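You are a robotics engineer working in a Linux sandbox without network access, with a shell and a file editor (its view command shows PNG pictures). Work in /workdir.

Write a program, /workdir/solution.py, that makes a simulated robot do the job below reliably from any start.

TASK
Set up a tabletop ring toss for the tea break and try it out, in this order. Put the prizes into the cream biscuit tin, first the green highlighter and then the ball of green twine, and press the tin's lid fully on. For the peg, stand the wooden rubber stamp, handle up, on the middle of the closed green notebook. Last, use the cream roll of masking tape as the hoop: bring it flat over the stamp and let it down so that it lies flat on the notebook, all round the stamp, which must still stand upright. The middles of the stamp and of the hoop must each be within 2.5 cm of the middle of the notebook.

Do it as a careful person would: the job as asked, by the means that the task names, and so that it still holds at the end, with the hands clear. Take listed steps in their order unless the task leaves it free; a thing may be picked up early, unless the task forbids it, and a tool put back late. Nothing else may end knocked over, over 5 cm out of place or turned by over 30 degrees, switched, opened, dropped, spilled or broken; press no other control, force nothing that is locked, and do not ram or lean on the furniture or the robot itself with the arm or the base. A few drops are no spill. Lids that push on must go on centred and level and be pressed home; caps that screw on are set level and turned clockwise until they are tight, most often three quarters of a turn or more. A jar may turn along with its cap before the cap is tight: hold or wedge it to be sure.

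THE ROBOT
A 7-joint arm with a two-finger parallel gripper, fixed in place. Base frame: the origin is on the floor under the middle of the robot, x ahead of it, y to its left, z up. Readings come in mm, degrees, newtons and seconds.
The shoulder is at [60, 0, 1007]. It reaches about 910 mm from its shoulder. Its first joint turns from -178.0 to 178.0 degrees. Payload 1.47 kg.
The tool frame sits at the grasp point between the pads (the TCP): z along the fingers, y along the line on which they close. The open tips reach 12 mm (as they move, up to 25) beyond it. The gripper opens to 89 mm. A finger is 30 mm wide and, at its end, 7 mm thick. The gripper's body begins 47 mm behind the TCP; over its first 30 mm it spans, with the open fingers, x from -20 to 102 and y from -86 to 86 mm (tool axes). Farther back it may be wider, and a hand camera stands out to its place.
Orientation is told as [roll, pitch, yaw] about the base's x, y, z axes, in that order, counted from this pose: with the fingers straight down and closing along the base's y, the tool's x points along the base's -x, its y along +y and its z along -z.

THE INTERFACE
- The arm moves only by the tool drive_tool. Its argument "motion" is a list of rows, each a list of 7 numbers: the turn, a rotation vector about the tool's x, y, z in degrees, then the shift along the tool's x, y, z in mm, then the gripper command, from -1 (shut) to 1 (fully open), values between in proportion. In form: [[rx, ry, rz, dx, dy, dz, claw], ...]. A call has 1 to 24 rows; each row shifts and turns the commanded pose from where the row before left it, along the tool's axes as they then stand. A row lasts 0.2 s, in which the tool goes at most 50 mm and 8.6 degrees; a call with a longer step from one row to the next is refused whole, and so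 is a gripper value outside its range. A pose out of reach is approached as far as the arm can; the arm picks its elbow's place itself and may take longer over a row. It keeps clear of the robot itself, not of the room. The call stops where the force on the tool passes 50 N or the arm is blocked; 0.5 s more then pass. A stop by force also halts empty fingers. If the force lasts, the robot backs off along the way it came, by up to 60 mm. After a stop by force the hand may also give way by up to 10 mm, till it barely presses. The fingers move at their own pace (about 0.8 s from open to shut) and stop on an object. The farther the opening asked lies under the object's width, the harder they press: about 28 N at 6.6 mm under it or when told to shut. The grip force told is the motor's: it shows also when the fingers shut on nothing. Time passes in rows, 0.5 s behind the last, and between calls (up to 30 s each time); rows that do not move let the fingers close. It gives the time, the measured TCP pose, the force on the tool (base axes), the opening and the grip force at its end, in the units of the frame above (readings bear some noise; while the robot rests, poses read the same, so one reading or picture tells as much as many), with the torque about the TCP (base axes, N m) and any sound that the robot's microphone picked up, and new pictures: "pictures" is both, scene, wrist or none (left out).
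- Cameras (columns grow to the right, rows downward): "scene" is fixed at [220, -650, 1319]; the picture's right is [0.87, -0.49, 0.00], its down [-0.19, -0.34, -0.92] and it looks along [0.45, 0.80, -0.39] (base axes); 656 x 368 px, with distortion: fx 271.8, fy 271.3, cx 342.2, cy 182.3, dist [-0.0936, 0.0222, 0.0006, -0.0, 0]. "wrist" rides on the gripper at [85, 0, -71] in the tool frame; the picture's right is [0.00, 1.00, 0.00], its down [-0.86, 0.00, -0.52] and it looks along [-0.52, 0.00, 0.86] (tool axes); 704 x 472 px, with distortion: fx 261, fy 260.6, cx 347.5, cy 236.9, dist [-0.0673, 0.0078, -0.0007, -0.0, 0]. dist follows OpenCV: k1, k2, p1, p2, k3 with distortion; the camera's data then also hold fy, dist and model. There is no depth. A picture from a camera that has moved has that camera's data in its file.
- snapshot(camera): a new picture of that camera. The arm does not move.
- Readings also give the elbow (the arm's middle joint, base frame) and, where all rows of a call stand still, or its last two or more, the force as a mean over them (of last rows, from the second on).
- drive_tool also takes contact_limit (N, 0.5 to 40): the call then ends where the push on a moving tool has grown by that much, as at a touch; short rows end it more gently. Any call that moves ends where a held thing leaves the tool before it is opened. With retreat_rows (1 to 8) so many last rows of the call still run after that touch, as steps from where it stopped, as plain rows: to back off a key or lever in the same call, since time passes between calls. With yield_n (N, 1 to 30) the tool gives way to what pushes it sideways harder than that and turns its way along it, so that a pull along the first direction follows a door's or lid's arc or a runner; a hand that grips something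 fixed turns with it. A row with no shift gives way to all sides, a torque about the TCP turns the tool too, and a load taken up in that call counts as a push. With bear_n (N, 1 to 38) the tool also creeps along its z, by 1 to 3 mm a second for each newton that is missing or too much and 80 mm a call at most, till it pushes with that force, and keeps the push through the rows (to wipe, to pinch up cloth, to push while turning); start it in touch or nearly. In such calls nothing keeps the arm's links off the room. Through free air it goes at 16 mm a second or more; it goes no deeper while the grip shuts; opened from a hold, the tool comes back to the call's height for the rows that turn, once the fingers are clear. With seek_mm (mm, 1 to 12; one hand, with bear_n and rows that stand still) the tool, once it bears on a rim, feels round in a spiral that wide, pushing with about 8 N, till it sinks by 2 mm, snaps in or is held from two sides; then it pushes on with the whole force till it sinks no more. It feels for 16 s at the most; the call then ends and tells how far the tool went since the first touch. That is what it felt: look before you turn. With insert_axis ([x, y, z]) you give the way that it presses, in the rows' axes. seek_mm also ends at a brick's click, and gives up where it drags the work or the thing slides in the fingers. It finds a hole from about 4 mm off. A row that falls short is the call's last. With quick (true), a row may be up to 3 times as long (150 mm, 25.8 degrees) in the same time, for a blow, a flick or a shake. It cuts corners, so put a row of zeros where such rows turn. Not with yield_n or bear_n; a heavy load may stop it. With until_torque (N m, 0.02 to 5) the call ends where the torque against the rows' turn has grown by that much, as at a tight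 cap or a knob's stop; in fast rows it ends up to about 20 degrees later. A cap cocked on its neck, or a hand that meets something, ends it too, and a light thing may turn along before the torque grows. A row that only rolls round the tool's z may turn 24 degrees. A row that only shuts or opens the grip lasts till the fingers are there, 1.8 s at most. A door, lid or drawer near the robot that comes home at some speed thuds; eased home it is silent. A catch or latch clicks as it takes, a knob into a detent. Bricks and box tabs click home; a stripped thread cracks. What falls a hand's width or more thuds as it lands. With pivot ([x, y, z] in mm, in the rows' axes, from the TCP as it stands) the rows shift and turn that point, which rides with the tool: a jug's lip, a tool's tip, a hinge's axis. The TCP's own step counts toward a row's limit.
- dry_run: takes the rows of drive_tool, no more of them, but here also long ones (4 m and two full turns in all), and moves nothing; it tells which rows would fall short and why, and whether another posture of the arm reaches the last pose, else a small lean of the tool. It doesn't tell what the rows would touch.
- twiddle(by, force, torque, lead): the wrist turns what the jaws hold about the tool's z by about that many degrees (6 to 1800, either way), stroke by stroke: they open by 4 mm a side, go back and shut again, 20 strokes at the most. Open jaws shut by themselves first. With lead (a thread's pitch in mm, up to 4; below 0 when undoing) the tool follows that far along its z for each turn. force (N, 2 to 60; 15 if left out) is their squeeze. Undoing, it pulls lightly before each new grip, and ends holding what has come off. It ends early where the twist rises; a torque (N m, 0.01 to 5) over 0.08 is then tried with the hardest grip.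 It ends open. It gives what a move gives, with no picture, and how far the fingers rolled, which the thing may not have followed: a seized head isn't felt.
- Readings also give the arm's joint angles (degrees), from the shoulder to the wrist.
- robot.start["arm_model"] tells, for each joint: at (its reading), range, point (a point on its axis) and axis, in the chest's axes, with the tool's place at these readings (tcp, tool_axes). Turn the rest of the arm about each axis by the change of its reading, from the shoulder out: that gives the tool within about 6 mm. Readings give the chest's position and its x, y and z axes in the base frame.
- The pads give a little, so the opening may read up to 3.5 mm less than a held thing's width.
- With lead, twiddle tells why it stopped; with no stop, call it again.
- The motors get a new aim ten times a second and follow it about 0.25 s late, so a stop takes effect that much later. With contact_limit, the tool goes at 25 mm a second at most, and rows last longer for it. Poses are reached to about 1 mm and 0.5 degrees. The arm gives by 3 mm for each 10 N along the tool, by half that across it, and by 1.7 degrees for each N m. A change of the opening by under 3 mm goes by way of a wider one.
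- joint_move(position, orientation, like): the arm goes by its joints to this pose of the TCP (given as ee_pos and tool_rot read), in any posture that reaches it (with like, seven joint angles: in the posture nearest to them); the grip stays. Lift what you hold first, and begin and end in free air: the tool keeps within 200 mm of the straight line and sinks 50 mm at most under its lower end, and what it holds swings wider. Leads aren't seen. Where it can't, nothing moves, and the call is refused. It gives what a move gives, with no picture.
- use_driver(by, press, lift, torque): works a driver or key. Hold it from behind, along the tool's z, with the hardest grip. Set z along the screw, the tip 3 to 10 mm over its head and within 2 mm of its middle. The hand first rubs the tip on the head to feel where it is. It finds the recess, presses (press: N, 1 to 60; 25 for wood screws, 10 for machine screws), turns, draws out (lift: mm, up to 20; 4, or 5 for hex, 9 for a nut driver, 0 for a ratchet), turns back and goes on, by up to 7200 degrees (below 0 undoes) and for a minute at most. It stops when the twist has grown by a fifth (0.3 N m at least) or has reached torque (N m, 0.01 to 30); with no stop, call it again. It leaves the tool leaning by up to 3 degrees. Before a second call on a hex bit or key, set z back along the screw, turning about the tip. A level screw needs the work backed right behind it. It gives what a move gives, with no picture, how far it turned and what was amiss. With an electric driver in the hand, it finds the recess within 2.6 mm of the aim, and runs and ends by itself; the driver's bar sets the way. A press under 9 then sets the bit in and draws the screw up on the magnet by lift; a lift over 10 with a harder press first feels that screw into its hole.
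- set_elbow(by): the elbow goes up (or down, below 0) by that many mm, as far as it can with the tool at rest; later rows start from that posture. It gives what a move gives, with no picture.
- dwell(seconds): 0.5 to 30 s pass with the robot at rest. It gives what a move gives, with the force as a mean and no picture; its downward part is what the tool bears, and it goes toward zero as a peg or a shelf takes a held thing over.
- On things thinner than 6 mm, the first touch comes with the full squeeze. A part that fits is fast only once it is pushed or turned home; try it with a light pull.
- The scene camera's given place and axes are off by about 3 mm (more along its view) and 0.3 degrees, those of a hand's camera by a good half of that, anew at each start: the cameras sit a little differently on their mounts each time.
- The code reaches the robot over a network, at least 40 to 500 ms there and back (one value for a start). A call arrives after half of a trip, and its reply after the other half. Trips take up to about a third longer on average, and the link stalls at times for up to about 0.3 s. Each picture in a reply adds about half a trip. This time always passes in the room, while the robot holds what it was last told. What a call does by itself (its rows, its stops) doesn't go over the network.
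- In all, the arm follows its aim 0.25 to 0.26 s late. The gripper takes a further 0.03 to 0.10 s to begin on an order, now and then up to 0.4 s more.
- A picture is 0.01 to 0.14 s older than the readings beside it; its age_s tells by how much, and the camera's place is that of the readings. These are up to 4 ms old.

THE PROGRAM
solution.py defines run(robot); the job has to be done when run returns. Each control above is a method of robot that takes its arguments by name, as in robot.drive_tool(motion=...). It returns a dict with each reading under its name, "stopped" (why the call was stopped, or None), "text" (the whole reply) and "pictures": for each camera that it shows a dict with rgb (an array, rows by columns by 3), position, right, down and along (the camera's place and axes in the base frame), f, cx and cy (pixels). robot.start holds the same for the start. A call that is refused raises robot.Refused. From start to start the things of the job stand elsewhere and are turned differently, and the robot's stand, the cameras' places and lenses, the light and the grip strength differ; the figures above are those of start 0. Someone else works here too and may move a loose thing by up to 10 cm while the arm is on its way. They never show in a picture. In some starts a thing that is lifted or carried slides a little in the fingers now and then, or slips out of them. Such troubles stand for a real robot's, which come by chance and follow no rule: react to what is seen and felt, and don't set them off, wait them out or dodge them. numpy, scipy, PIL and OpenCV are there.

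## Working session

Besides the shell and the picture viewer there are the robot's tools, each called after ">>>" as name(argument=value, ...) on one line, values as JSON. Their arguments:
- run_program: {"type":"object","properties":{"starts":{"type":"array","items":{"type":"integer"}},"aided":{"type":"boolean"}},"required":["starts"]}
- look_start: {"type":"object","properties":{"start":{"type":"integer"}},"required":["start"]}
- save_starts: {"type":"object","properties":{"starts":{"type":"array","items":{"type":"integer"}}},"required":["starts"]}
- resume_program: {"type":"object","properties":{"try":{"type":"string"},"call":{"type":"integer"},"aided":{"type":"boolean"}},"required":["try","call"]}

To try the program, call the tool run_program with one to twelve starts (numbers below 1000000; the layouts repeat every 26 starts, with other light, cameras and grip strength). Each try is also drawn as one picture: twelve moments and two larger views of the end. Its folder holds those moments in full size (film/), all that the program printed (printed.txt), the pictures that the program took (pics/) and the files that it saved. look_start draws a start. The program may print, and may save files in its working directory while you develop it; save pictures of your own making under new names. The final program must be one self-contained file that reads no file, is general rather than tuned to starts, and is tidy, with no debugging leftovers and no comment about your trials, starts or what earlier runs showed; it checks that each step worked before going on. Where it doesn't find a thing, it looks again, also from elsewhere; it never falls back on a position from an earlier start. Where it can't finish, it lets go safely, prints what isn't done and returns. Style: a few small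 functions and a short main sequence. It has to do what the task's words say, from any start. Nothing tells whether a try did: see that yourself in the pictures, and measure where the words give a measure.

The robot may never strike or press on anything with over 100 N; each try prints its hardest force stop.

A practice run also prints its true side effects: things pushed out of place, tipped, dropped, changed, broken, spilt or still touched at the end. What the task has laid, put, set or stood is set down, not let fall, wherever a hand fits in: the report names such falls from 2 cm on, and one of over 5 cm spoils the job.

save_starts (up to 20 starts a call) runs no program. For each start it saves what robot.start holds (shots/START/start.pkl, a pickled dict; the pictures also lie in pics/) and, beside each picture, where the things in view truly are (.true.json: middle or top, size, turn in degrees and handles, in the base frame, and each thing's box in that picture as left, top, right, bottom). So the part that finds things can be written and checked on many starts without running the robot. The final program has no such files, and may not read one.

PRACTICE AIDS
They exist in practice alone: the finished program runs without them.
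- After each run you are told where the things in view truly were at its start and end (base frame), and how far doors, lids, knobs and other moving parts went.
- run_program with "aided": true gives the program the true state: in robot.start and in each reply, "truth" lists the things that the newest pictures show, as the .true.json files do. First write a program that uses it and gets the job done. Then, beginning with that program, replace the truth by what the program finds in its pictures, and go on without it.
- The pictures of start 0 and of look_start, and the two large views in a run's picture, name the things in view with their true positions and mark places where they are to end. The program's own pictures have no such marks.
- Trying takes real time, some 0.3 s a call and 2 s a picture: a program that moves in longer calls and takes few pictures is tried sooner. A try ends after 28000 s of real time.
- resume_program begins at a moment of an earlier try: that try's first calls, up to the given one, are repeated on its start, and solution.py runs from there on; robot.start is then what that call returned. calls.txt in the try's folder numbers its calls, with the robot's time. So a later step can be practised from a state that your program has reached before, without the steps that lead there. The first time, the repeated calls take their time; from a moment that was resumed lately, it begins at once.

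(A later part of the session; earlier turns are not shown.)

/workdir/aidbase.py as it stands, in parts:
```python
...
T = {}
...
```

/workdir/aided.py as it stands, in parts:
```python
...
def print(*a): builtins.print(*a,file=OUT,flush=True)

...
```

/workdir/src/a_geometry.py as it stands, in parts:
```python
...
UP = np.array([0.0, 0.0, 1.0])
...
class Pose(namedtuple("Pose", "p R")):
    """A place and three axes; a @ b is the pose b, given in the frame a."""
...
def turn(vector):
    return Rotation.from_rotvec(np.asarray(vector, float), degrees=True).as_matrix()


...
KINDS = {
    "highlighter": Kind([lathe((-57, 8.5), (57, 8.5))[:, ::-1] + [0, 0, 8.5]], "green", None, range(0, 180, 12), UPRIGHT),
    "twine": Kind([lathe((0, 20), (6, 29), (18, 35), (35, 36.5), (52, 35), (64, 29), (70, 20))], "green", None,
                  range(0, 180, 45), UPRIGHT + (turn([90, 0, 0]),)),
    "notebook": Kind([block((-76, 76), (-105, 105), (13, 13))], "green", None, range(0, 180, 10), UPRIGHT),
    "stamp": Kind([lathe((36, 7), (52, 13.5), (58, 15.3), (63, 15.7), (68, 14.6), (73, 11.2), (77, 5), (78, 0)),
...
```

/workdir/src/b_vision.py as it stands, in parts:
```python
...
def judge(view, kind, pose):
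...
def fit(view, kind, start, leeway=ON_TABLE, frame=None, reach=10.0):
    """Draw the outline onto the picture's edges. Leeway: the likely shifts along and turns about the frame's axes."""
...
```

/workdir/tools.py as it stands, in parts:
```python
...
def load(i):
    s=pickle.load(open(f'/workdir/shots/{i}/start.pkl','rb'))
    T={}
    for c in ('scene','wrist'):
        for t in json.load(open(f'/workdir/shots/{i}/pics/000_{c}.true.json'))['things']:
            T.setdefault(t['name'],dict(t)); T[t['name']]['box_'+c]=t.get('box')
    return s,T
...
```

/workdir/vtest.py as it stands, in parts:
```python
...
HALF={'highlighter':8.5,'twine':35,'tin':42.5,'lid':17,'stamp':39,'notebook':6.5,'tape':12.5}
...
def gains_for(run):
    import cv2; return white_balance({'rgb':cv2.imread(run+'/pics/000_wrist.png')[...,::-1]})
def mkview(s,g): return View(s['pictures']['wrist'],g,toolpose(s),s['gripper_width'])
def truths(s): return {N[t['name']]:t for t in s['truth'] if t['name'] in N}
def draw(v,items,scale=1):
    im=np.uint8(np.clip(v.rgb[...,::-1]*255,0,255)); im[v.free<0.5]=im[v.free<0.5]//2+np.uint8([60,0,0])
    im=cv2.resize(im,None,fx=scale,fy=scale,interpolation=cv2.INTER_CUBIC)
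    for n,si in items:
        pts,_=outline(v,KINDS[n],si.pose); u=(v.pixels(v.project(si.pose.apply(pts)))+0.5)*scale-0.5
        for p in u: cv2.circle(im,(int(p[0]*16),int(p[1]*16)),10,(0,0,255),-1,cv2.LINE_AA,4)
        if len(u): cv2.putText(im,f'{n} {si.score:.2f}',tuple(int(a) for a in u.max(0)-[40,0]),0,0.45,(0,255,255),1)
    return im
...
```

```bash
cd /workdir; ls; cat src/a_geometry.py; echo ------; cat src/b_vision.py; echo -----; cat vtest.py
```

```text
aidbase.py
aided.py
base.py
col.py
kin.py
mont.py
pics
runs
shots
show.py
solution.py
src
start0
tools.py
v
vtest.py
"""Tabletop ring toss: prizes into the tin, lid on, stamp on the notebook, tape round the stamp.

Things are found by fitting their known outlines to pictures of the wrist camera.
Lengths are in mm and angles in degrees, in the base frame unless said otherwise.
"""
from collections import namedtuple
from itertools import product

import cv2
import numpy as np
from scipy.spatial.transform import Rotation

TABLE = 750.0
SHOULDER = np.array([60.0, 0.0, 1007.0])
UP = np.array([0.0, 0.0, 1.0])
TOOL_ZERO = np.diag([-1.0, 1.0, -1.0])
FULL_OPENING = 89.0
TIN_RIM, TIN_FLOOR, LID_SKIRT, NOTEBOOK_TOP = 85.0, 4.0, 14.0, 13.0


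# ---------------------------------------------------------------- geometry

class Pose(namedtuple("Pose", "p R")):
    """A place and three axes; a @ b is the pose b, given in the frame a."""

    def __matmul__(self, other):
        return Pose(self.p + self.R @ other.p, self.R @ other.R)

    def inverse(self):
        return Pose(-self.R.T @ self.p, self.R.T)

    def apply(self, points):
        return np.asarray(points, float) @ self.R.T + self.p

    def shifted(self, by):
        return Pose(self.p + by, self.R)


def turn(vector):
    return Rotation.from_rotvec(np.asarray(vector, float), degrees=True).as_matrix()


def turn_between(a, b):
    """The rotation vector, in the axes a, that takes them to the axes b."""
    return Rotation.from_matrix(a.T @ b).as_rotvec(degrees=True)


def level(heading):
    return turn(UP * heading)[:, 0]


def heading_of(vector):
    return np.degrees(np.arctan2(vector[1], vector[0]))


def bearing(point):
    return heading_of(point - SHOULDER)


def apart(a, b):
    """Distance seen from above."""
    return np.hypot(a[0] - b[0], a[1] - b[1])


def at_height(point, z):
    return np.array([point[0], point[1], z])


def tilt(pose):
    return np.degrees(np.arccos(np.clip(pose.R[2, 2], -1, 1)))


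def attitude(heading, lean):
    """Tool axes with the camera toward the heading and the fingers leaning that way."""
    return turn(UP * heading) @ turn([0, -lean, 0]) @ np.diag([1.0, -1.0, -1.0])


def lathe(*profile):
    """Points on the circles (height, radius) about the z axis."""
    a = np.linspace(0, 2 * np.pi, 60, endpoint=False)
    return np.vstack([np.column_stack([r * np.cos(a), r * np.sin(a), 0 * a + z]) for z, r in profile])


def block(x, y, z, gap=1000.0):
    """A grid of points that fills the box with these three ranges."""
    return np.array(list(product(*(np.linspace(a, b, int((b - a) / gap) + 2) for a, b in (x, y, z)))))


def tip_reach(opening):
    """How far the fingertips stand beyond the TCP."""
    return np.sqrt(55.0**2 - (opening / 2 - 9) ** 2) - 30.0


def finger_boxes(opening):
    """Boxes round the two fingers and their links, in the tool frame."""
    y, z = opening / 2, tip_reach(opening)
    boxes = [((-15, 15), (y, y + 8), (z - 20, z)), ((-15, 15), (y, y + 14), (z - 38, z - 20)),
             ((-13, 13), (y + 4, y + 24), (z - 50, z - 38)), ((-13, 13), (y + 8, y + 36), (z - 70, z - 50)),
             ((-8, 8), (35, 53 + 0.75 * y), (-70, -43))]
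    return boxes + [(bx, (-by[1], -by[0]), bz) for bx, by, bz in boxes]


# Palm, wrist, connector and camera, in the tool frame.
HAND_BOXES = [((-20, 20), (-52, 52), (-80, -47)), ((-40, 40), (-52, 52), (-280, -80)),
              ((-65, -30), (-25, 25), (-135, -85)), ((70, 104), (-17, 17), (-95, -58))]


# ---------------------------------------------------------------- the things

# Each thing's origin is the middle of its foot when it stands as it should.
# parts: convex point sets whose outline is fitted; colour: the map that shows it (None: plain edges);
# skin: points that must look cream; yaws: turns to be tried; rests: the ways it can lie on the table.
Kind = namedtuple("Kind", "parts colour skin yaws rests")
UPRIGHT = (np.eye(3),)
KINDS = {
    "highlighter": Kind([lathe((-57, 8.5), (57, 8.5))[:, ::-1] + [0, 0, 8.5]], "green", None, range(0, 180, 12), UPRIGHT),
    "twine": Kind([lathe((0, 20), (6, 29), (18, 35), (35, 36.5), (52, 35), (64, 29), (70, 20))], "green", None,
                  range(0, 180, 45), UPRIGHT + (turn([90, 0, 0]),)),
    "notebook": Kind([block((-76, 76), (-105, 105), (13, 13))], "green", None, range(0, 180, 10), UPRIGHT),
    "stamp": Kind([lathe((36, 7), (52, 13.5), (58, 15.3), (63, 15.7), (68, 14.6), (73, 11.2), (77, 5), (78, 0)),
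                   lathe((20, 7), (36, 7)), block((-30, 30), (-13, 13), (10, 20))], "wood", None,
                  range(0, 360, 30), UPRIGHT + (turn([87, 0, 0]), turn([0, 109, 0]))),
    "tin": Kind([lathe((TIN_RIM, 97.5))], None, None, [0], UPRIGHT),
    "lid": Kind([lathe((LID_SKIRT, 101))], None, lathe((15, 45), (15, 85)), [0], UPRIGHT),
    "tape": Kind([lathe((25, 56)), lathe((25, 39.5))], None, lathe((25, 45), (25, 52)), [0], UPRIGHT),
}
------


# ---------------------------------------------------------------- vision

def ramp(value, low, high):
    return np.clip((value - low) / (high - low), 0, 1)


def white_balance(picture):
    """Channel gains that make the gripper's white body, at the foot of the wrist picture, grey."""
    rows, columns = picture["rgb"].shape[:2]
    white = np.median(picture["rgb"][-rows // 20:, columns * 2 // 5:columns * 3 // 5].reshape(-1, 3), axis=0)
    return white.mean() / white


class View:
    """A wrist picture with its colour maps. Pixel positions are those of a lens without distortion."""

    def __init__(self, picture, gains, tool, opening):
        self.eye = Pose(np.array(picture["position"]), np.column_stack([picture[k] for k in ("right", "down", "along")]))
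        self.lens = picture
        self.rgb = cv2.GaussianBlur(np.float32(picture["rgb"] * gains / 255), (0, 0), 0.6)
        hue, saturation, value = cv2.split(cv2.cvtColor(self.rgb, cv2.COLOR_RGB2HSV))
        lit = ramp(value * saturation, 0.015, 0.04)
        self.maps = {
            "green": ramp(abs(hue - 122), 26, 18) * ramp(saturation, 0.08, 0.3) * lit,
            "wood": ramp(abs(hue - 29.5), 9, 6) * ramp(saturation, 0.2, 0.45) * ramp(saturation, 0.8, 0.7) * lit,
            "cream": np.maximum(ramp(abs(hue - 50), 28, 18) * ramp(abs(saturation - 0.16), 0.13, 0.09) * ramp(value, 0.2, 0.3),
                                picture["rgb"].max(axis=2) > 245).astype(np.float32),
        }
        self.free = np.ones(hue.shape, np.float32)
        for box in finger_boxes(opening) + HAND_BOXES[:1]:
            self.hide(tool.apply(block(*box, gap=15)))

    def project(self, points):
        q = (points - self.eye.p) @ self.eye.R
        return self.lens["f"] * q[..., :2] / np.maximum(q[..., 2:], 1.0)

    def pixels(self, uv):
        x, y = np.moveaxis(np.clip(uv / self.lens["f"], -2, 2), -1, 0)
        k1, k2, p1, p2, k3 = self.lens["dist"]
        r = x * x + y * y
        g = 1 + r * (k1 + r * (k2 + r * k3))
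        return np.stack([self.lens["cx"] + self.lens["f"] * (x * g + 2 * p1 * x * y + p2 * (r + 2 * x * x)),
                         self.lens["cy"] + self.lens["fy"] * (y * g + 2 * p2 * x * y + p1 * (r + 2 * y * y))], -1)

    def sample(self, image, uv):
        at = np.float32(self.pixels(uv))
        return cv2.remap(image, at if at.ndim == 3 else at[None], None, cv2.INTER_LINEAR)

    def hide(self, points):
        """Leave out the part of the picture that this convex body covers."""
        hull = cv2.convexHull(np.int32(self.pixels(self.project(points)).round()))
        cv2.fillConvexPoly(self.free, hull, 0)
        cv2.polylines(self.free, [hull], True, 0, 3)

    def from_above(self, image, grid):
        """The image laid out on a grid of points, and where that is in sight."""
        uv = self.project(grid)
        return self.sample(image, uv), np.float32(self.sample(self.free, uv) > 0.99)


def outline(view, kind, pose):
    """Points of the thing's outline in its own frame, with their outward normals in the picture."""
    rims, sides = [], []
    for part in kind.parts:
        uv = view.project(pose.apply(part))
        order = cv2.convexHull(np.float32(uv), returnPoints=False)[:, 0]
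        order = np.append(order, order[0])
        steps = np.diff(uv[order], axis=0)
        lengths = np.linalg.norm(steps, axis=1) + 1e-9
        normals = steps[:, ::-1] * [1, -1] / lengths[:, None]
        run = np.append(0, np.cumsum(lengths))
        at = np.arange(0.5, run[-1], max(2.0, run[-1] / 120))
        points = np.column_stack([np.interp(at, run, column) for column in part[order].T])
        rims.append((points, normals[np.searchsorted(run, at) - 1]))
        sides.append((normals, np.sum(normals * uv[order[:-1]], axis=1)))
    shown = []
    for i, (points, normals) in enumerate(rims):
        uv, keep = view.project(pose.apply(points)), np.ones(len(points), bool)
        for j, (faces, offsets) in enumerate(sides):
            if kind.colour and j != i:
                keep &= (uv @ faces.T - offsets).max(axis=1) > 1.0
        shown.append(np.hstack([points, normals])[keep])
    return np.hsplit(np.vstack(shown), [3])


def edges(view, kind, uv, normals, reach):
    """For each outline point: the offset of the likeliest edge along its normal, its strength, and if it is in sight."""
    offsets = np.linspace(-reach, reach, 2 * int(2 * reach) + 1)
    line = uv[:, None] + offsets[:, None] * normals[:, None]
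    inner, outer = line - normals[:, None], line + normals[:, None]
    if kind.colour:
        image = view.maps[kind.colour]
        step = np.maximum(view.sample(image, inner) - view.sample(image, outer), 0)
        strength = step / (step + 0.25)
    else:
        step = np.linalg.norm(view.sample(view.rgb, inner) - view.sample(view.rgb, outer), axis=2)
        strength = step / (step + 0.04)
    clear = np.minimum(view.sample(view.free, inner), view.sample(view.free, outer)) > 0.99
    peak = (step >= np.roll(step, 1, 1)) & (step >= np.roll(step, -1, 1)) & clear
    peak[:, [0, -1]] = False
    strength = strength * peak
    best = np.argmax(strength * np.exp(-0.5 * (offsets / reach) ** 2), axis=1)
    return offsets[best], strength[np.arange(len(uv)), best], clear[:, len(offsets) // 2]


# score: how well the picture bears the pose out, from 0 to 1; share: how much of the outline is in sight.
Sighting = namedtuple("Sighting", "pose score share")
ON_TABLE = (30, 30, 0.5, 0.01, 0.01, 30)


def judge(view, kind, pose):
    points, normals = outline(view, kind, pose)
    if len(points) < 8:
        return Sighting(pose, 0.0, 0.0)
    scale = view.lens["f"] / np.linalg.norm(pose.p - view.eye.p)
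    uv, slack = view.project(pose.apply(points)), 1.0 + (1.2 if kind.colour else 0.5) * scale
    offset, strength, clear = edges(view, kind, uv, normals, slack + 2)
    if clear.sum() < 8:
        return Sighting(pose, 0.0, 0.0)
    score = np.mean(((abs(offset) <= slack) * ramp(strength, 0.2, 0.45))[clear])
    if kind.colour:
        body = [view.project(pose.apply(part.mean(axis=0) + (part - part.mean(axis=0)) * k))
                for part in kind.parts for k in (0.2, 0.4, 0.6, 0.8)]
        score *= ramp(covered(view, kind.colour, np.vstack(body)), 0.2, 0.7)
    elif kind.skin is not None:
        score *= ramp(covered(view, "cream", view.project(pose.apply(kind.skin))), 0.2, 0.6)
    return Sighting(pose, float(score), float(clear.mean()))


def covered(view, colour, uv):
    """The share of these pixel positions, as far as they are in sight, that has the colour."""
    free = view.sample(view.free, uv)
    return np.sum(view.sample(view.maps[colour], uv) * free) / max(free.sum(), 1.0)


def fit(view, kind, start, leeway=ON_TABLE, frame=None, reach=10.0):
    """Draw the outline onto the picture's edges. Leeway: the likely shifts along and turns about the frame's axes."""
    frame = frame or Pose(start.p, np.eye(3))
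    scale = view.lens["f"] / np.linalg.norm(start.p - view.eye.p)

    def varied(x):
        return frame @ Pose((x * leeway)[:3], turn((x * leeway)[3:])) @ frame.inverse() @ start

    x = np.zeros(6)
    for share in (1, 1, 0.7, 0.5, 0.3, 0.2, 0.1):
        width = max(2.5, reach * scale * share)
        points, normals = outline(view, kind, varied(x))
        if len(points) < 8:
            break
        uv = view.project(varied(x).apply(points))
        offset, strength, _ = edges(view, kind, uv, normals, width)
        slopes = np.column_stack([np.sum((view.project(varied(x + d).apply(points)) - uv) * normals, axis=1) / 1e-3
                                  for d in np.eye(6) * 1e-3])
        change = np.zeros(6)
        for spread in (1.0, 0.4, 0.2, 0.2):
            weight = 0.3 * strength**2 / (1 + ((offset - slopes @ change) / (spread * width)) ** 2) ** 2
            change = np.linalg.solve(slopes.T * weight @ slopes + np.eye(6), slopes.T * weight @ offset - x)
        x += change
    return judge(view, kind, varied(x))


def ring_scores(view, kind, grid, cell):
    """How well the kind's circles, centred on each grid point, follow edges."""
    image, free = view.from_above(view.rgb, grid)
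    dx, dy = (cv2.Sobel(image, cv2.CV_32F, *order) / 4 for order in ((1, 0), (0, 1)))
    a, b, size = np.sum(dx * dx - dy * dy, 2), np.sum(2 * dx * dy, 2), np.sum(dx * dx + dy * dy, 2)
    weight = cv2.erode(free, None) / (size + 0.04**2)
    radii = [part[0, 0] / cell for part in kind.parts]
    y, x = np.mgrid[-1:1:81j, -1:1:81j] * 40
    ring = sum(ramp(abs(np.hypot(x, y) - r), 1.2, 0.3) for r in radii)
    ring, angle = ring / ring.sum(), 2 * np.arctan2(y, x)
    return cv2.filter2D(a * weight, -1, ring * np.cos(angle)) + cv2.filter2D(b * weight, -1, ring * np.sin(angle))


def patch_scores(view, kind, grid, cell, footprint):
    """How much more the kind's colour fills the footprint than its margin, centred on each grid point."""
    image, free = view.from_above(view.maps[kind.colour], grid)
    half = int(max(abs(part).max() for part in footprint) / cell) + 7
    inside = np.zeros((2 * half + 1,) * 2, np.float32)
    for part in footprint:
        cv2.fillConvexPoly(inside, cv2.convexHull(np.int32(part / cell + half + 0.5)), 1)
    margin = cv2.dilate(inside, cv2.getStructuringElement(cv2.MORPH_ELLIPSE, (11, 11))) - cv2.dilate(inside, None)
    means = [cv2.filter2D(image * free, -1, k) / np.maximum(cv2.filter2D(free, -1, k), 0.6 * k.sum()) for k in (inside, margin)]
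    return means[0] - means[1]


def guesses(view, kind, rest, floor, middle, radius, count=4, cell=3.0):
    """Rough poses, within the radius of the middle, of a thing that lies on the floor in the way rest."""
    corners = np.vstack(kind.parts) @ rest.T
    upright = rest[2, 2] > 0.9
    foot = floor - (0 if upright else corners[:, 2].min())
    key = (kind.parts[0] @ rest.T).mean(axis=0)
    y, x = np.mgrid[-radius - 120:radius + 120:cell, -radius - 120:radius + 120:cell]
    grid = np.dstack([x + middle[0], y + middle[1], 0 * x + foot + key[2]])
    yaws = list(kind.yaws)
    round_top = upright and np.ptp(kind.parts[0][:, 0]) - np.ptp(kind.parts[0][:, 1]) == 0
    if kind.colour is None:
        scores = np.array([ring_scores(view, kind, grid, cell)])
    elif round_top:
        scores = np.array([patch_scores(view, kind, grid, cell, [kind.parts[0][:, :2]])])
    else:
        scores = np.array([patch_scores(view, kind, grid, cell, [((part @ rest.T - key) @ turn(UP * yaw).T)[:, :2]
                                                                 for part in kind.parts]) for yaw in yaws])
    best = scores.max(axis=0) * (np.hypot(x, y) <= radius)
    for _ in range(count):
        at = np.unravel_index(np.argmax(best), best.shape)
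        if best[at] < 0.2:
            return
        best[np.hypot(x - x[at], y - y[at]) < 25] = 0
        tried = [yaws[np.argmax(scores[:, at[0], at[1]])]]
        if round_top and len(kind.parts) > 1:
            tried = [yaw for yaw in yaws if yaw < 180]
        for yaw in tried:
            yield Pose(grid[at] - turn(UP * yaw) @ key, turn(UP * yaw) @ rest)
-----
import sys,glob,pickle,time,numpy as np
exec(open('src/a_geometry.py').read()+open('src/b_vision.py').read())
N={'highlighter':'highlighter','ball of twine':'twine','biscuit tin':'tin','lid':'lid','rubber stamp':'stamp','notebook':'notebook','masking tape':'tape'}
HALF={'highlighter':8.5,'twine':35,'tin':42.5,'lid':17,'stamp':39,'notebook':6.5,'tape':12.5}
def toolpose(s): return Pose(np.array(s['ee_pos']),Rotation.from_euler('xyz',s['tool_rot'],degrees=True).as_matrix()@TOOL_ZERO)
def gains_for(run):
    import cv2; return white_balance({'rgb':cv2.imread(run+'/pics/000_wrist.png')[...,::-1]})
def mkview(s,g): return View(s['pictures']['wrist'],g,toolpose(s),s['gripper_width'])
def truths(s): return {N[t['name']]:t for t in s['truth'] if t['name'] in N}
def draw(v,items,scale=1):
    im=np.uint8(np.clip(v.rgb[...,::-1]*255,0,255)); im[v.free<0.5]=im[v.free<0.5]//2+np.uint8([60,0,0])
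    im=cv2.resize(im,None,fx=scale,fy=scale,interpolation=cv2.INTER_CUBIC)
    for n,si in items:
        pts,_=outline(v,KINDS[n],si.pose); u=(v.pixels(v.project(si.pose.apply(pts)))+0.5)*scale-0.5
        for p in u: cv2.circle(im,(int(p[0]*16),int(p[1]*16)),10,(0,0,255),-1,cv2.LINE_AA,4)
        if len(u): cv2.putText(im,f'{n} {si.score:.2f}',tuple(int(a) for a in u.max(0)-[40,0]),0,0.45,(0,255,255),1)
    return im
if __name__=='__main__':
    from collections import defaultdict
    st=defaultdict(list); t0=time.time(); nv=0
    for run in sorted(glob.glob('runs/009*'))+['runs/006_start0']:
        L=pickle.load(open(run+'/log.pkl','rb')); g=gains_for(run)
        for k,(tag,s) in enumerate(L[:3]):
            v=mkview(s,g); T=truths(s); nv+=1
            for n,kind in KINDS.items():
                S=[fit(v,kind,p) for p in guesses(v,kind,kind.rests[0],TABLE,v.eye.p,600)]
                S=[x for x in S if x.share>0.5]
                c=np.array(T[n]['centre']) if n in T else None
                tr=[x for x in S if c is not None and apart(x.pose.p,c)<15]; fa=[x for x in S if not any(x is y for y in tr)]
                b=max(tr,key=lambda x:x.score) if tr else None; f=max(fa,key=lambda x:x.score) if fa else None
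                vis=judge(v,kind,Pose(at_height(c,TABLE),turn(UP*T[n]['yaw']))).share if c is not None else 0
                st[n].append((run[9:],k,vis,b.score if b else 0,apart(b.pose.p,c) if b else np.nan,f.score if f else 0,f.pose.p.round()[:2].tolist() if f else None))
    print((time.time()-t0)/nv)
    for n,r in st.items():
        vis=[x for x in r if x[2]>0.8]
        print(n,'n',len(vis),'true scores',np.round(sorted(x[3] for x in vis),2)[:8],'err max',np.nanmax([x[4] for x in vis]).round(1),'med',np.nanmedian([x[4] for x in vis]).round(1))
        print('    low',[(x[0],x[1]) for x in vis if x[3]<0.6],' false',[(x[0],x[1],round(x[5],2),x[6]) for x in sorted(r,key=lambda x:-x[5])[:4]])
```

```bash
cd /workdir; cat aided.py; echo ------; cat tools.py; echo -----; cat mont.py; cat show.py; nproc; free -g
```

```text
import itertools, pickle
import numpy as np
from scipy.spatial.transform import Rotation as Rot

TABLE = 750.0
UP = np.array([0.0, 0.0, 1.0])
SHOULDER = np.array([60.0, 0.0, 1007.0])
TOOL_ZERO = np.diag([-1.0, 1.0, -1.0])
CAMERA = np.array([85.0, 0.0, -71.0])
LOG = []
import builtins
OUT=open('out.txt','w')
def print(*a): builtins.print(*a,file=OUT,flush=True)

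def level(deg):
    return np.array([np.cos(np.radians(deg)), np.sin(np.radians(deg)), 0.0])
def bearing(p):
    return np.degrees(np.arctan2(p[1] - SHOULDER[1], p[0] - SHOULDER[0]))
def wrap(a, period=360.0):
    return (a + period / 2) % period - period / 2
def at_height(p, z):
    return np.array([p[0], p[1], z])
def attitude(heading, lean):
    c, s = np.cos(np.radians(lean)), np.sin(np.radians(lean))
    x, z = level(heading) * c + UP * s, level(heading) * s - UP * c
    return np.column_stack([x, np.cross(z, x), z])
def tip_reach(width):
    return np.sqrt(55.0**2 - (width / 2 - 9) ** 2) - 30.0

class Arm:
    def __init__(s, robot):
        s.robot, s.state, s.opening = robot, robot.start, 89.0
    @property
    def p(s): return np.array(s.state['ee_pos'])
    @property
    def R(s): return Rot.from_euler('xyz', s.state['tool_rot'], degrees=True).as_matrix() @ TOOL_ZERO
    @property
    def width(s): return s.state['gripper_width']
    def drive(s, rows, **kw):
        claw = float(np.clip(s.opening / 44.5 - 1, -1, 1))
        s.state = s.robot.drive_tool(motion=[[*map(float, r), claw] for r in rows], **kw)
        st = s.state
        extra = [l for l in st['text'].split('\n') if l.split(':')[0] not in ('time_s','ee_pos','tool_rot','wrist_force','ft_torque','gripper_width','finger_force','joint angles','elbow','chest position','chest axes',"joints allow a turn about the tool's z of",'truth')]
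        print(f"  t{st['time_s']} n{len(rows)} p{st['ee_pos']} F{st['wrist_force']} w{st['gripper_width']} f{st['finger_force']} q{np.round(st['joint angles']).astype(int)}", kw, 'STOP' if st['stopped'] else '', [e[:200] for e in extra if 'changed by as much' not in e and 'mean force' not in e] or '')
    def rows(s, path, step):
        p0, R0, rows = s.p, s.R, []
        for p, R in path:
            turn = Rot.from_matrix(R0.T @ R).as_rotvec()
            n = int(max(1, np.ceil(np.linalg.norm(p - p0) / step), np.ceil(np.degrees(np.linalg.norm(turn)) / 8)))
            for k in range(n):
                axes = R0 @ Rot.from_rotvec(turn * k / n).as_matrix()
                rows.append([*np.degrees(turn / n), *(axes.T @ (p - p0) / n)])
            p0, R0 = p, R
        return rows
    def follow(s, path, step=45.0, **kw):
        rows = s.rows(path, step)
        for k in range(0, len(rows), 24):
            s.drive(rows[k:k + 24], **kw)
            if s.state['stopped']: return False
        return True
    def move(s, p, R=None, step=45.0, **kw):
        return s.follow([(np.asarray(p, float), s.R if R is None else R)], step, **kw)
    def settle(s, p, R):
        for _ in range(2):
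            if np.linalg.norm(s.p - p) < 1.3: break
            s.move(p, R)
    def grip(s, opening):
        s.opening = opening; s.drive([[0] * 6])
    def travel(s, p, R, z=None):
        z = max(s.p[2], p[2]) if z is None else z
        s.follow([(at_height(s.p, max(z,s.p[2])), s.R), (at_height(p, max(z,p[2])), R), (p, R)])
    def picture(s, tag):
        st = s.robot.snapshot(camera='wrist')
        LOG.append((tag, dict(s.state, pictures=st['pictures'], truth=st.get('truth'))))
        for t in st['truth']:
            if t['name'] in NAMES:
                n = NAMES[t['name']]; c = np.array(t['centre']); old = T.get(n)
                if old is None or np.linalg.norm(c - old['c']) > 1.5 or t['tilt'] != old['tilt']:
                    print('   truth', tag, n, t['centre'], t['yaw'], t['tilt'], 'in hand', (s.R.T @ (c - s.p)).round(1) if np.linalg.norm(c-s.p)<90 else '')
                T[n] = dict(c=c, yaw=t['yaw'], tilt=t['tilt'])
NAMES = {'highlighter':'pen','ball of twine':'twine','biscuit tin':'tin','lid':'lid','rubber stamp':'stamp','notebook':'book','masking tape':'tape'}
T = {}

def block(x, y, z, gap=8.0):
    axes = [np.linspace(a, b, int(abs(b - a) / gap) + 2) for a, b in (x, y, z)]
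    return np.stack(np.meshgrid(*axes), -1).reshape(-1, 3)
def hand_points(width):
    y, z = width / 2, tip_reach(width)
    finger = np.vstack([block((-15, 15), (y, y + 7), (z - 20, z), 5), block((-15, 15), (y, y + 13), (z - 38, z - 20), 5),
                        block((-12, 12), (y + 5, y + 24), (z - 50, z - 38)), block((-12, 12), (y + 10, y + 36), (z - 70, z - 50)),
                        block((-8, 8), (35, 53 + 0.75 * y), (-70, -43))])
    return np.vstack([finger, finger * [1, -1, 1], block((-20, 20), (-52, 52), (-80, -47), 12), block((-40, 40), (-52, 52), (-280, -80), 20),
                      block((-65, -30), (-25, 25), (-135, -85), 15), block((70, 104), (-17, 17), (-95, -58), 12)])
SOLIDS = {'twine': [(0, 36.5, 70, 15)], 'tin': [(97.5, 1.5, 85, 0)], 'lid': [(0, 101, 16, 0), (0, 10, 34, 0)],
          'stamp': [(0, 16, 78, 16)], 'tape': [(47, 9, 25, 0)]}
HALF = {'twine':35,'tin':42.5,'lid':17,'stamp':39,'tape':12.5}
def clearance(P, skip):
    best = 100.0
    for n, solids in SOLIDS.items():
        if n in skip or n not in T: continue
        c = T[n]['c']
        for ring, radius, top, corner in solids:
            dr = np.abs(np.hypot(*(P - c)[:, :2].T) - ring) - radius + corner
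            dz = P[:, 2] - (c[2] - HALF[n] + top) + corner
            best = min(best, (np.hypot(np.maximum(dr, 0), np.maximum(dz, 0)) + np.minimum(np.maximum(dr, dz), 0) - corner).min())
    return best
def strain(p, R):
    d = p - 247 * R[:, 2] - SHOULDER; along = d @ R[:, 2]
    wrist = np.hypot(along, np.sqrt(max(d @ d - along**2, 0)) - 76)
    heading = np.degrees(np.arctan2(R[0, 1], -R[1, 1]))
    return max(0, wrist - 600) + max(0, 230 - wrist) / 2 + max(0, abs(wrap(heading - bearing(p))) - 100)
def choose(options, width, skip):
    pts = hand_points(width)
    def cost(o):
        p, R, extra = o[:3]
        return extra + strain(p, R) + 3 * max(0, 12 - clearance(pts @ R.T + p, skip))
    o = min(options, key=cost)
    print(' chose', o[0].round(), o[3:], 'cost', round(cost(o), 1), 'clear', round(clearance(pts @ o[1].T + o[0], skip), 1))
    return o
def pinch(point, heading, lean, width, floor):
    """TCP pose whose pads cover point, with their lowest corner at the height floor."""
    R = attitude(heading, lean); s, c = np.sin(np.radians(lean)), np.cos(np.radians(lean))
    depth = (point[2] - floor - 15 * s) / c
    return point + R[:, 2] * (depth - tip_reach(width)), R

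def look(arm, n, height=260):
    c = T[n]['c']; h = bearing(c); r = np.hypot(*(c - SHOULDER)[:2])
    lean = np.interp(r, [320, 520, 700, 850], [10, 31, 31, 45]); R = attitude(h, lean)
    eye = at_height(c, TABLE + height) - level(h) * np.interp(r, [320, 520, 700, 850], [-60, 20, 50, 90])
    arm.travel(eye - R @ CAMERA, R, 900); arm.picture('look_' + n)
    if np.linalg.norm(T[n]['c']-c)>20: look(arm,n,height)

def take(arm, n, p, R, opening):
    arm.opening = opening
    above = p + UP * 70
    arm.travel(above, R, 900); arm.picture('above_' + n)
    arm.move(p + UP * 15, R, 25); arm.settle(p + UP * 15, R)
    arm.move(p, R, 4, contact_limit=6); arm.picture('at_' + n)
    arm.grip(0); arm.picture('shut_' + n)
    arm.move(arm.p + UP * 30, None, 15); arm.picture('lifted_' + n)

def lower(arm, p, R, n, opening):
    arm.move(p + UP * 12, R, 20, contact_limit=8); arm.settle(p + UP * 12, R); arm.picture('low_' + n)
    arm.move(p - UP * 6, R, 1.5, contact_limit=2.5); arm.picture('down_' + n)
    if opening:
        arm.grip(opening); arm.move(at_height(arm.p, 900), None, 25); arm.picture('left_' + n)

def do_pen(arm):
    look(arm, 'pen'); c, yaw = T['pen']['c'], T['pen']['yaw']
    p, R, _, h, lean, shift = choose([(*pinch(c + level(yaw + f) * s, yaw + f, l, 17, TABLE + 2), abs(s) / 3 + abs(l - 20) / 4, yaw + f, l, s)
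                     for f in (0, 180) for l in (10, 20, 30) for s in (-30, -15, 0, 15, 30)], 34, ['pen'])
    take(arm, 'pen', p, R, 34)
    off = R.T @ (c - p); tin = T['tin']['c']; opts = []
    for dh in range(-60, 61, 30):
        for side in (-25, 25):
            for ahead in (0,15):
                R = attitude(bearing(tin) + dh, lean)
                opts.append((at_height(tin, TABLE + 12.5) + R[:, 1] * side + level(bearing(tin)+dh)*ahead - R @ off, R, abs(dh) / 20+ahead/10, dh, side, ahead))
    p, R, *_ = choose(opts, 28, ['pen'])
    arm.travel(at_height(p, 900), R, 900); arm.picture('over_pen'); lower(arm, p, R, 'pen', 28)

def do_twine(arm):
    look(arm, 'twine'); c = T['twine']['c']
    opts = []
    for dh in range(-90, 91, 15):
        for l in (5, 15, 25):
            R = attitude(bearing(c) + dh, l); opts.append((at_height(c, TABLE + 40) - R[:, 2] * 3, R, abs(dh) / 20 + abs(l - 15) / 4, dh, l))
    p, R, _, dh, lean = choose(opts, 89, ['twine'])
    take(arm, 'twine', p, R, 89)
    off = R.T @ (c - p); tin = T['tin']['c']; u = level(T['pen']['yaw'] + 90); u *= -np.sign(u @ (T['pen']['c'] - tin))
    spot = at_height(tin, TABLE + 39) + u * 33
    p, R, *_ = choose([(spot - attitude(bearing(tin) + dh, lean) @ off, attitude(bearing(tin) + dh, lean), abs(dh) / 20, dh) for dh in range(-90, 91, 15)], 84, ['twine'])
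    arm.travel(at_height(p, 910), R, 910); arm.picture('over_twine'); lower(arm, p, R, 'twine', 84)

def do_lid(arm):
    look(arm, 'tin',300); look(arm, 'lid'); c = T['lid']['c']; lean = 18
    p, R = pinch(at_height(c, TABLE + 28), bearing(c), lean, 20, TABLE + 19)
    take(arm, 'lid', p, R, 44)
    off = R.T @ (at_height(c, TABLE) - p); tin = T['tin']['c']; R = attitude(bearing(tin), lean)
    p = at_height(tin, TABLE + 85) - R @ off
    arm.travel(p + UP * 30, R, p[2] + 30); arm.picture('over_lid')
    p = at_height(T['tin']['c'], TABLE + 85) - (at_height(T['lid']['c'], T['lid']['c'][2] - 17) - arm.p)
    arm.move(p + UP * 8, R); arm.move(p - UP * 20, R, 2, contact_limit=3); arm.picture('down_lid')
    arm.drive([[0]*6]*2, bear_n=20, seek_mm=7, insert_axis=(arm.R.T@-UP).tolist()); arm.picture('press_lid')
    arm.grip(44); arm.move(at_height(arm.p, 930), None, 25); arm.picture('left_lid')

def do_stamp(arm):
    look(arm, 'stamp', 230); c = T['stamp']['c']; knob = at_height(c, TABLE + 62); opts = []
    for dh in (-30, -15, 0, 15, 30):
        for l in (30, 40, 50):
            R = attitude(bearing(c) + dh, l); opts.append((knob - R[:, 2] * 8, R, abs(dh) / 10 + abs(l - 30) / 5, dh, l))
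    p, R, _, dh, lean = choose(opts, 55, ['stamp'])
    take(arm, 'stamp', p, R, 55)
    off = R.T @ (c - p); turn = T['stamp']['yaw'] - bearing(c) - dh; book = T['book']['c']; opts = []
    for dh in range(-90, 91, 15):
        R = attitude(bearing(book) + dh, lean); yaw = bearing(book) + dh + turn
        hoop = min(strain(at_height(book, 800), attitude(yaw + f, 40)) + abs(wrap(yaw + f - bearing(book))) / 20 for f in (0, 180))
        opts.append((at_height(book, TABLE + 13 + 39) - R @ off, R, abs(dh) / 20 + hoop, dh))
    p, R, *_ = choose(opts, 55, ['stamp'])
    arm.travel(at_height(p, 900), R, 900); arm.picture('over_stamp'); lower(arm, p, R, 'stamp', 55)

def do_tape(arm):
    look(arm, 'tape'); c = T['tape']['c']; lean = 40; opts = []
    for dh in range(-60, 61, 15):
        for side in (-1, 1):
            h = bearing(c) + dh; opts.append((*pinch(at_height(c, TABLE + 20) + attitude(h, 0)[:, 1] * side * 45.5, h, lean, 21, TABLE + 3), abs(dh) / 10, dh, side))
    p, R, _, dh, side = choose(opts, 44, ['tape'])
    take(arm, 'tape', p, R, 44)
    off = arm.R.T @ (T['tape']['c'] - arm.p); st = T['stamp']['c']; opts = []
    for f in (0, 180):
        R = attitude(T['stamp']['yaw'] + f, lean); opts.append((at_height(st, TABLE + 13 + 12.5) - R @ off, R, 0, f))
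    p, R, *_ = choose(opts, 30, ['tape'])
    arm.travel(p + UP * 100, R, 900); arm.settle(p + UP * 100, R); arm.picture('over_tape')
    p = at_height(T['stamp']['c'], TABLE + 25.5) - (T['tape']['c'] - arm.p)
    arm.move(p + UP * 35, R, 10, contact_limit=3); arm.picture('mid_tape')
    lower(arm, p, R, 'tape', 30)

def run(robot):
    arm = Arm(robot)
    try:
        az = bearing(arm.p); R = attitude(az, 31); p = at_height(SHOULDER + level(az) * 420, 1170)
        arm.state = robot.joint_move(position=p.tolist(), orientation=Rot.from_matrix(R @ TOOL_ZERO).as_euler('xyz', degrees=True).tolist(), like=[az, -30, 0, 120, 0, 55, 0])
        for az in sorted((-15, 20, 55), reverse=bool(az > 20)):
            arm.move(at_height(SHOULDER + level(az) * 420, 1170), attitude(az, 31)); arm.picture('survey')
        for f in (do_pen, do_twine, do_lid, do_stamp, do_tape):
            print(f.__name__); f(arm)
        look(arm, 'book')
    finally:
        pickle.dump(LOG, open('log.pkl', 'wb'))
------
import pickle, json, numpy as np, cv2
def load(i):
    s=pickle.load(open(f'/workdir/shots/{i}/start.pkl','rb'))
    T={}
    for c in ('scene','wrist'):
        for t in json.load(open(f'/workdir/shots/{i}/pics/000_{c}.true.json'))['things']:
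            T.setdefault(t['name'],dict(t)); T[t['name']]['box_'+c]=t.get('box')
    return s,T
def project(c,P):
    d=np.asarray(P,float)-c['position']; z=d@c['along']; x=d@c['right']/z; y=d@c['down']/z
    k1,k2,p1,p2,k3=c['dist']; r=x*x+y*y; g=1+r*(k1+r*(k2+r*k3))
    return np.stack([c['cx']+c['f']*(x*g+2*p1*x*y+p2*(r+2*x*x)),c['cy']+c['fy']*(y*g+p1*(r+2*y*y)+2*p2*x*y)],-1)
def circle(c,r,n=90):
    a=np.linspace(0,2*np.pi,n,endpoint=False); return np.array(c)+r*np.stack([np.cos(a),np.sin(a),0*a],-1)
def zoom(c,P,half,curves,size=560):
    u=project(c,P); k=size/(2*half); M=np.array([[k,0,size/2-k*u[0]],[0,k,size/2-k*u[1]]])
    im=cv2.warpAffine(c['rgb'][...,::-1].copy(),M,(size,size),flags=cv2.INTER_CUBIC)
    for cu in curves:
        q=project(c,cu)*k+M[:,2]
        for p in q: cv2.circle(im,(int(p[0]*16),int(p[1]*16)),12,(0,0,255),-1,cv2.LINE_AA,4)
    return im
-----
import sys, cv2, numpy as np
def montage(files, out, cols=2, scale=1.0, labels=None):
    ims=[cv2.imread(f) if isinstance(f,str) else f for f in files]
    ims=[cv2.resize(i,None,fx=scale,fy=scale,interpolation=cv2.INTER_AREA if scale<1 else cv2.INTER_CUBIC) for i in ims]
    h=max(i.shape[0] for i in ims); w=max(i.shape[1] for i in ims)
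    rows=(len(ims)+cols-1)//cols
    M=np.zeros((rows*h,cols*w,3),np.uint8)
    for k,i in enumerate(ims):
        if labels: cv2.putText(i,str(labels[k]),(4,16),0,0.55,(0,255,255),2)
        M[k//cols*h:k//cols*h+i.shape[0],k%cols*w:k%cols*w+i.shape[1]]=i
    cv2.imwrite(out,M)
if __name__=='__main__':
    montage(sys.argv[4:],sys.argv[1],int(sys.argv[2]),float(sys.argv[3]),[f.split('/')[-1][:12] for f in sys.argv[4:]])
import sys,pickle,glob
from mont import *
def logs(run): return pickle.load(open(glob.glob(f'/workdir/runs/{run}*/log.pkl')[0],'rb'))
if __name__=='__main__':
    L=logs(sys.argv[1]); sel=[]
    for a in sys.argv[4:]:
        sel+=[(a,L[int(a)][1])] if a.isdigit() else [(t,s) for t,s in L if t==a][:1]
    montage([s['pictures']['wrist']['rgb'][...,::-1].copy() for t,s in sel],'v/a.png',int(sys.argv[2]),float(sys.argv[3]),[t for t,s in sel])
2
               total        used        free      shared  buff/cache   available
Mem:               3           0           3           0           0           3
Swap:              0           0           0
```

```bash
cd /workdir; cat > dbg1.py <<'E'
from vtest import *
from mont import montage
run=sys.argv[1]; L=pickle.load(open(run+'/log.pkl','rb')); g=gains_for(run)
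tag,s=L[int(sys.argv[2])]; v=mkview(s,g); T=truths(s)
items=[];fits=[]
for n,t in T.items():
    p=Pose(np.array(t['centre'])-UP*HALF[n],turn(UP*t['yaw'])); j=judge(v,KINDS[n],p); items.append((n,j))
    f=fit(v,KINDS[n],p); fits.append((n,f)); print(n,t['centre'],t['yaw'],t['size'],round(j.score,2),round(j.share,2),'fit',(f.pose.p-p.p).round(1),round(f.score,2))
cv2.imwrite('v/a.png',draw(v,items,2))
E
python3 dbg1.py runs/006_start0 1
```

```text
highlighter [238.0, 385.0, 758.0] -172.0 [122.0, 17.0, 17.0] 0.19 0.3 fit [-0.5  3.5  0. ] 0.48
tin [435.0, 517.0, 792.0] -123.0 [196.0, 196.0, 85.0] 0.81 1.0 fit [-2.1 -0.6 -0. ] 0.98
twine [361.0, 335.0, 785.0] -15.0 [73.0, 73.0, 70.0] 0.6 0.74 fit [ 1.  -2.2  0. ] 0.64
stamp [720.0, 354.0, 789.0] -45.0 [62.0, 32.0, 78.0] 0.65 1.0 fit [-4.1 -1.5 -0. ] 1.0
notebook [539.0, 303.0, 756.0] -48.0 [155.0, 210.0, 13.0] 0.88 1.0 fit [-1.5 -2.6  0. ] 0.98
tape [579.0, 59.0, 762.0] 112.0 [112.0, 112.0, 25.0] 0.75 1.0 fit [-2.3 -0.1  0. ] 1.0
```

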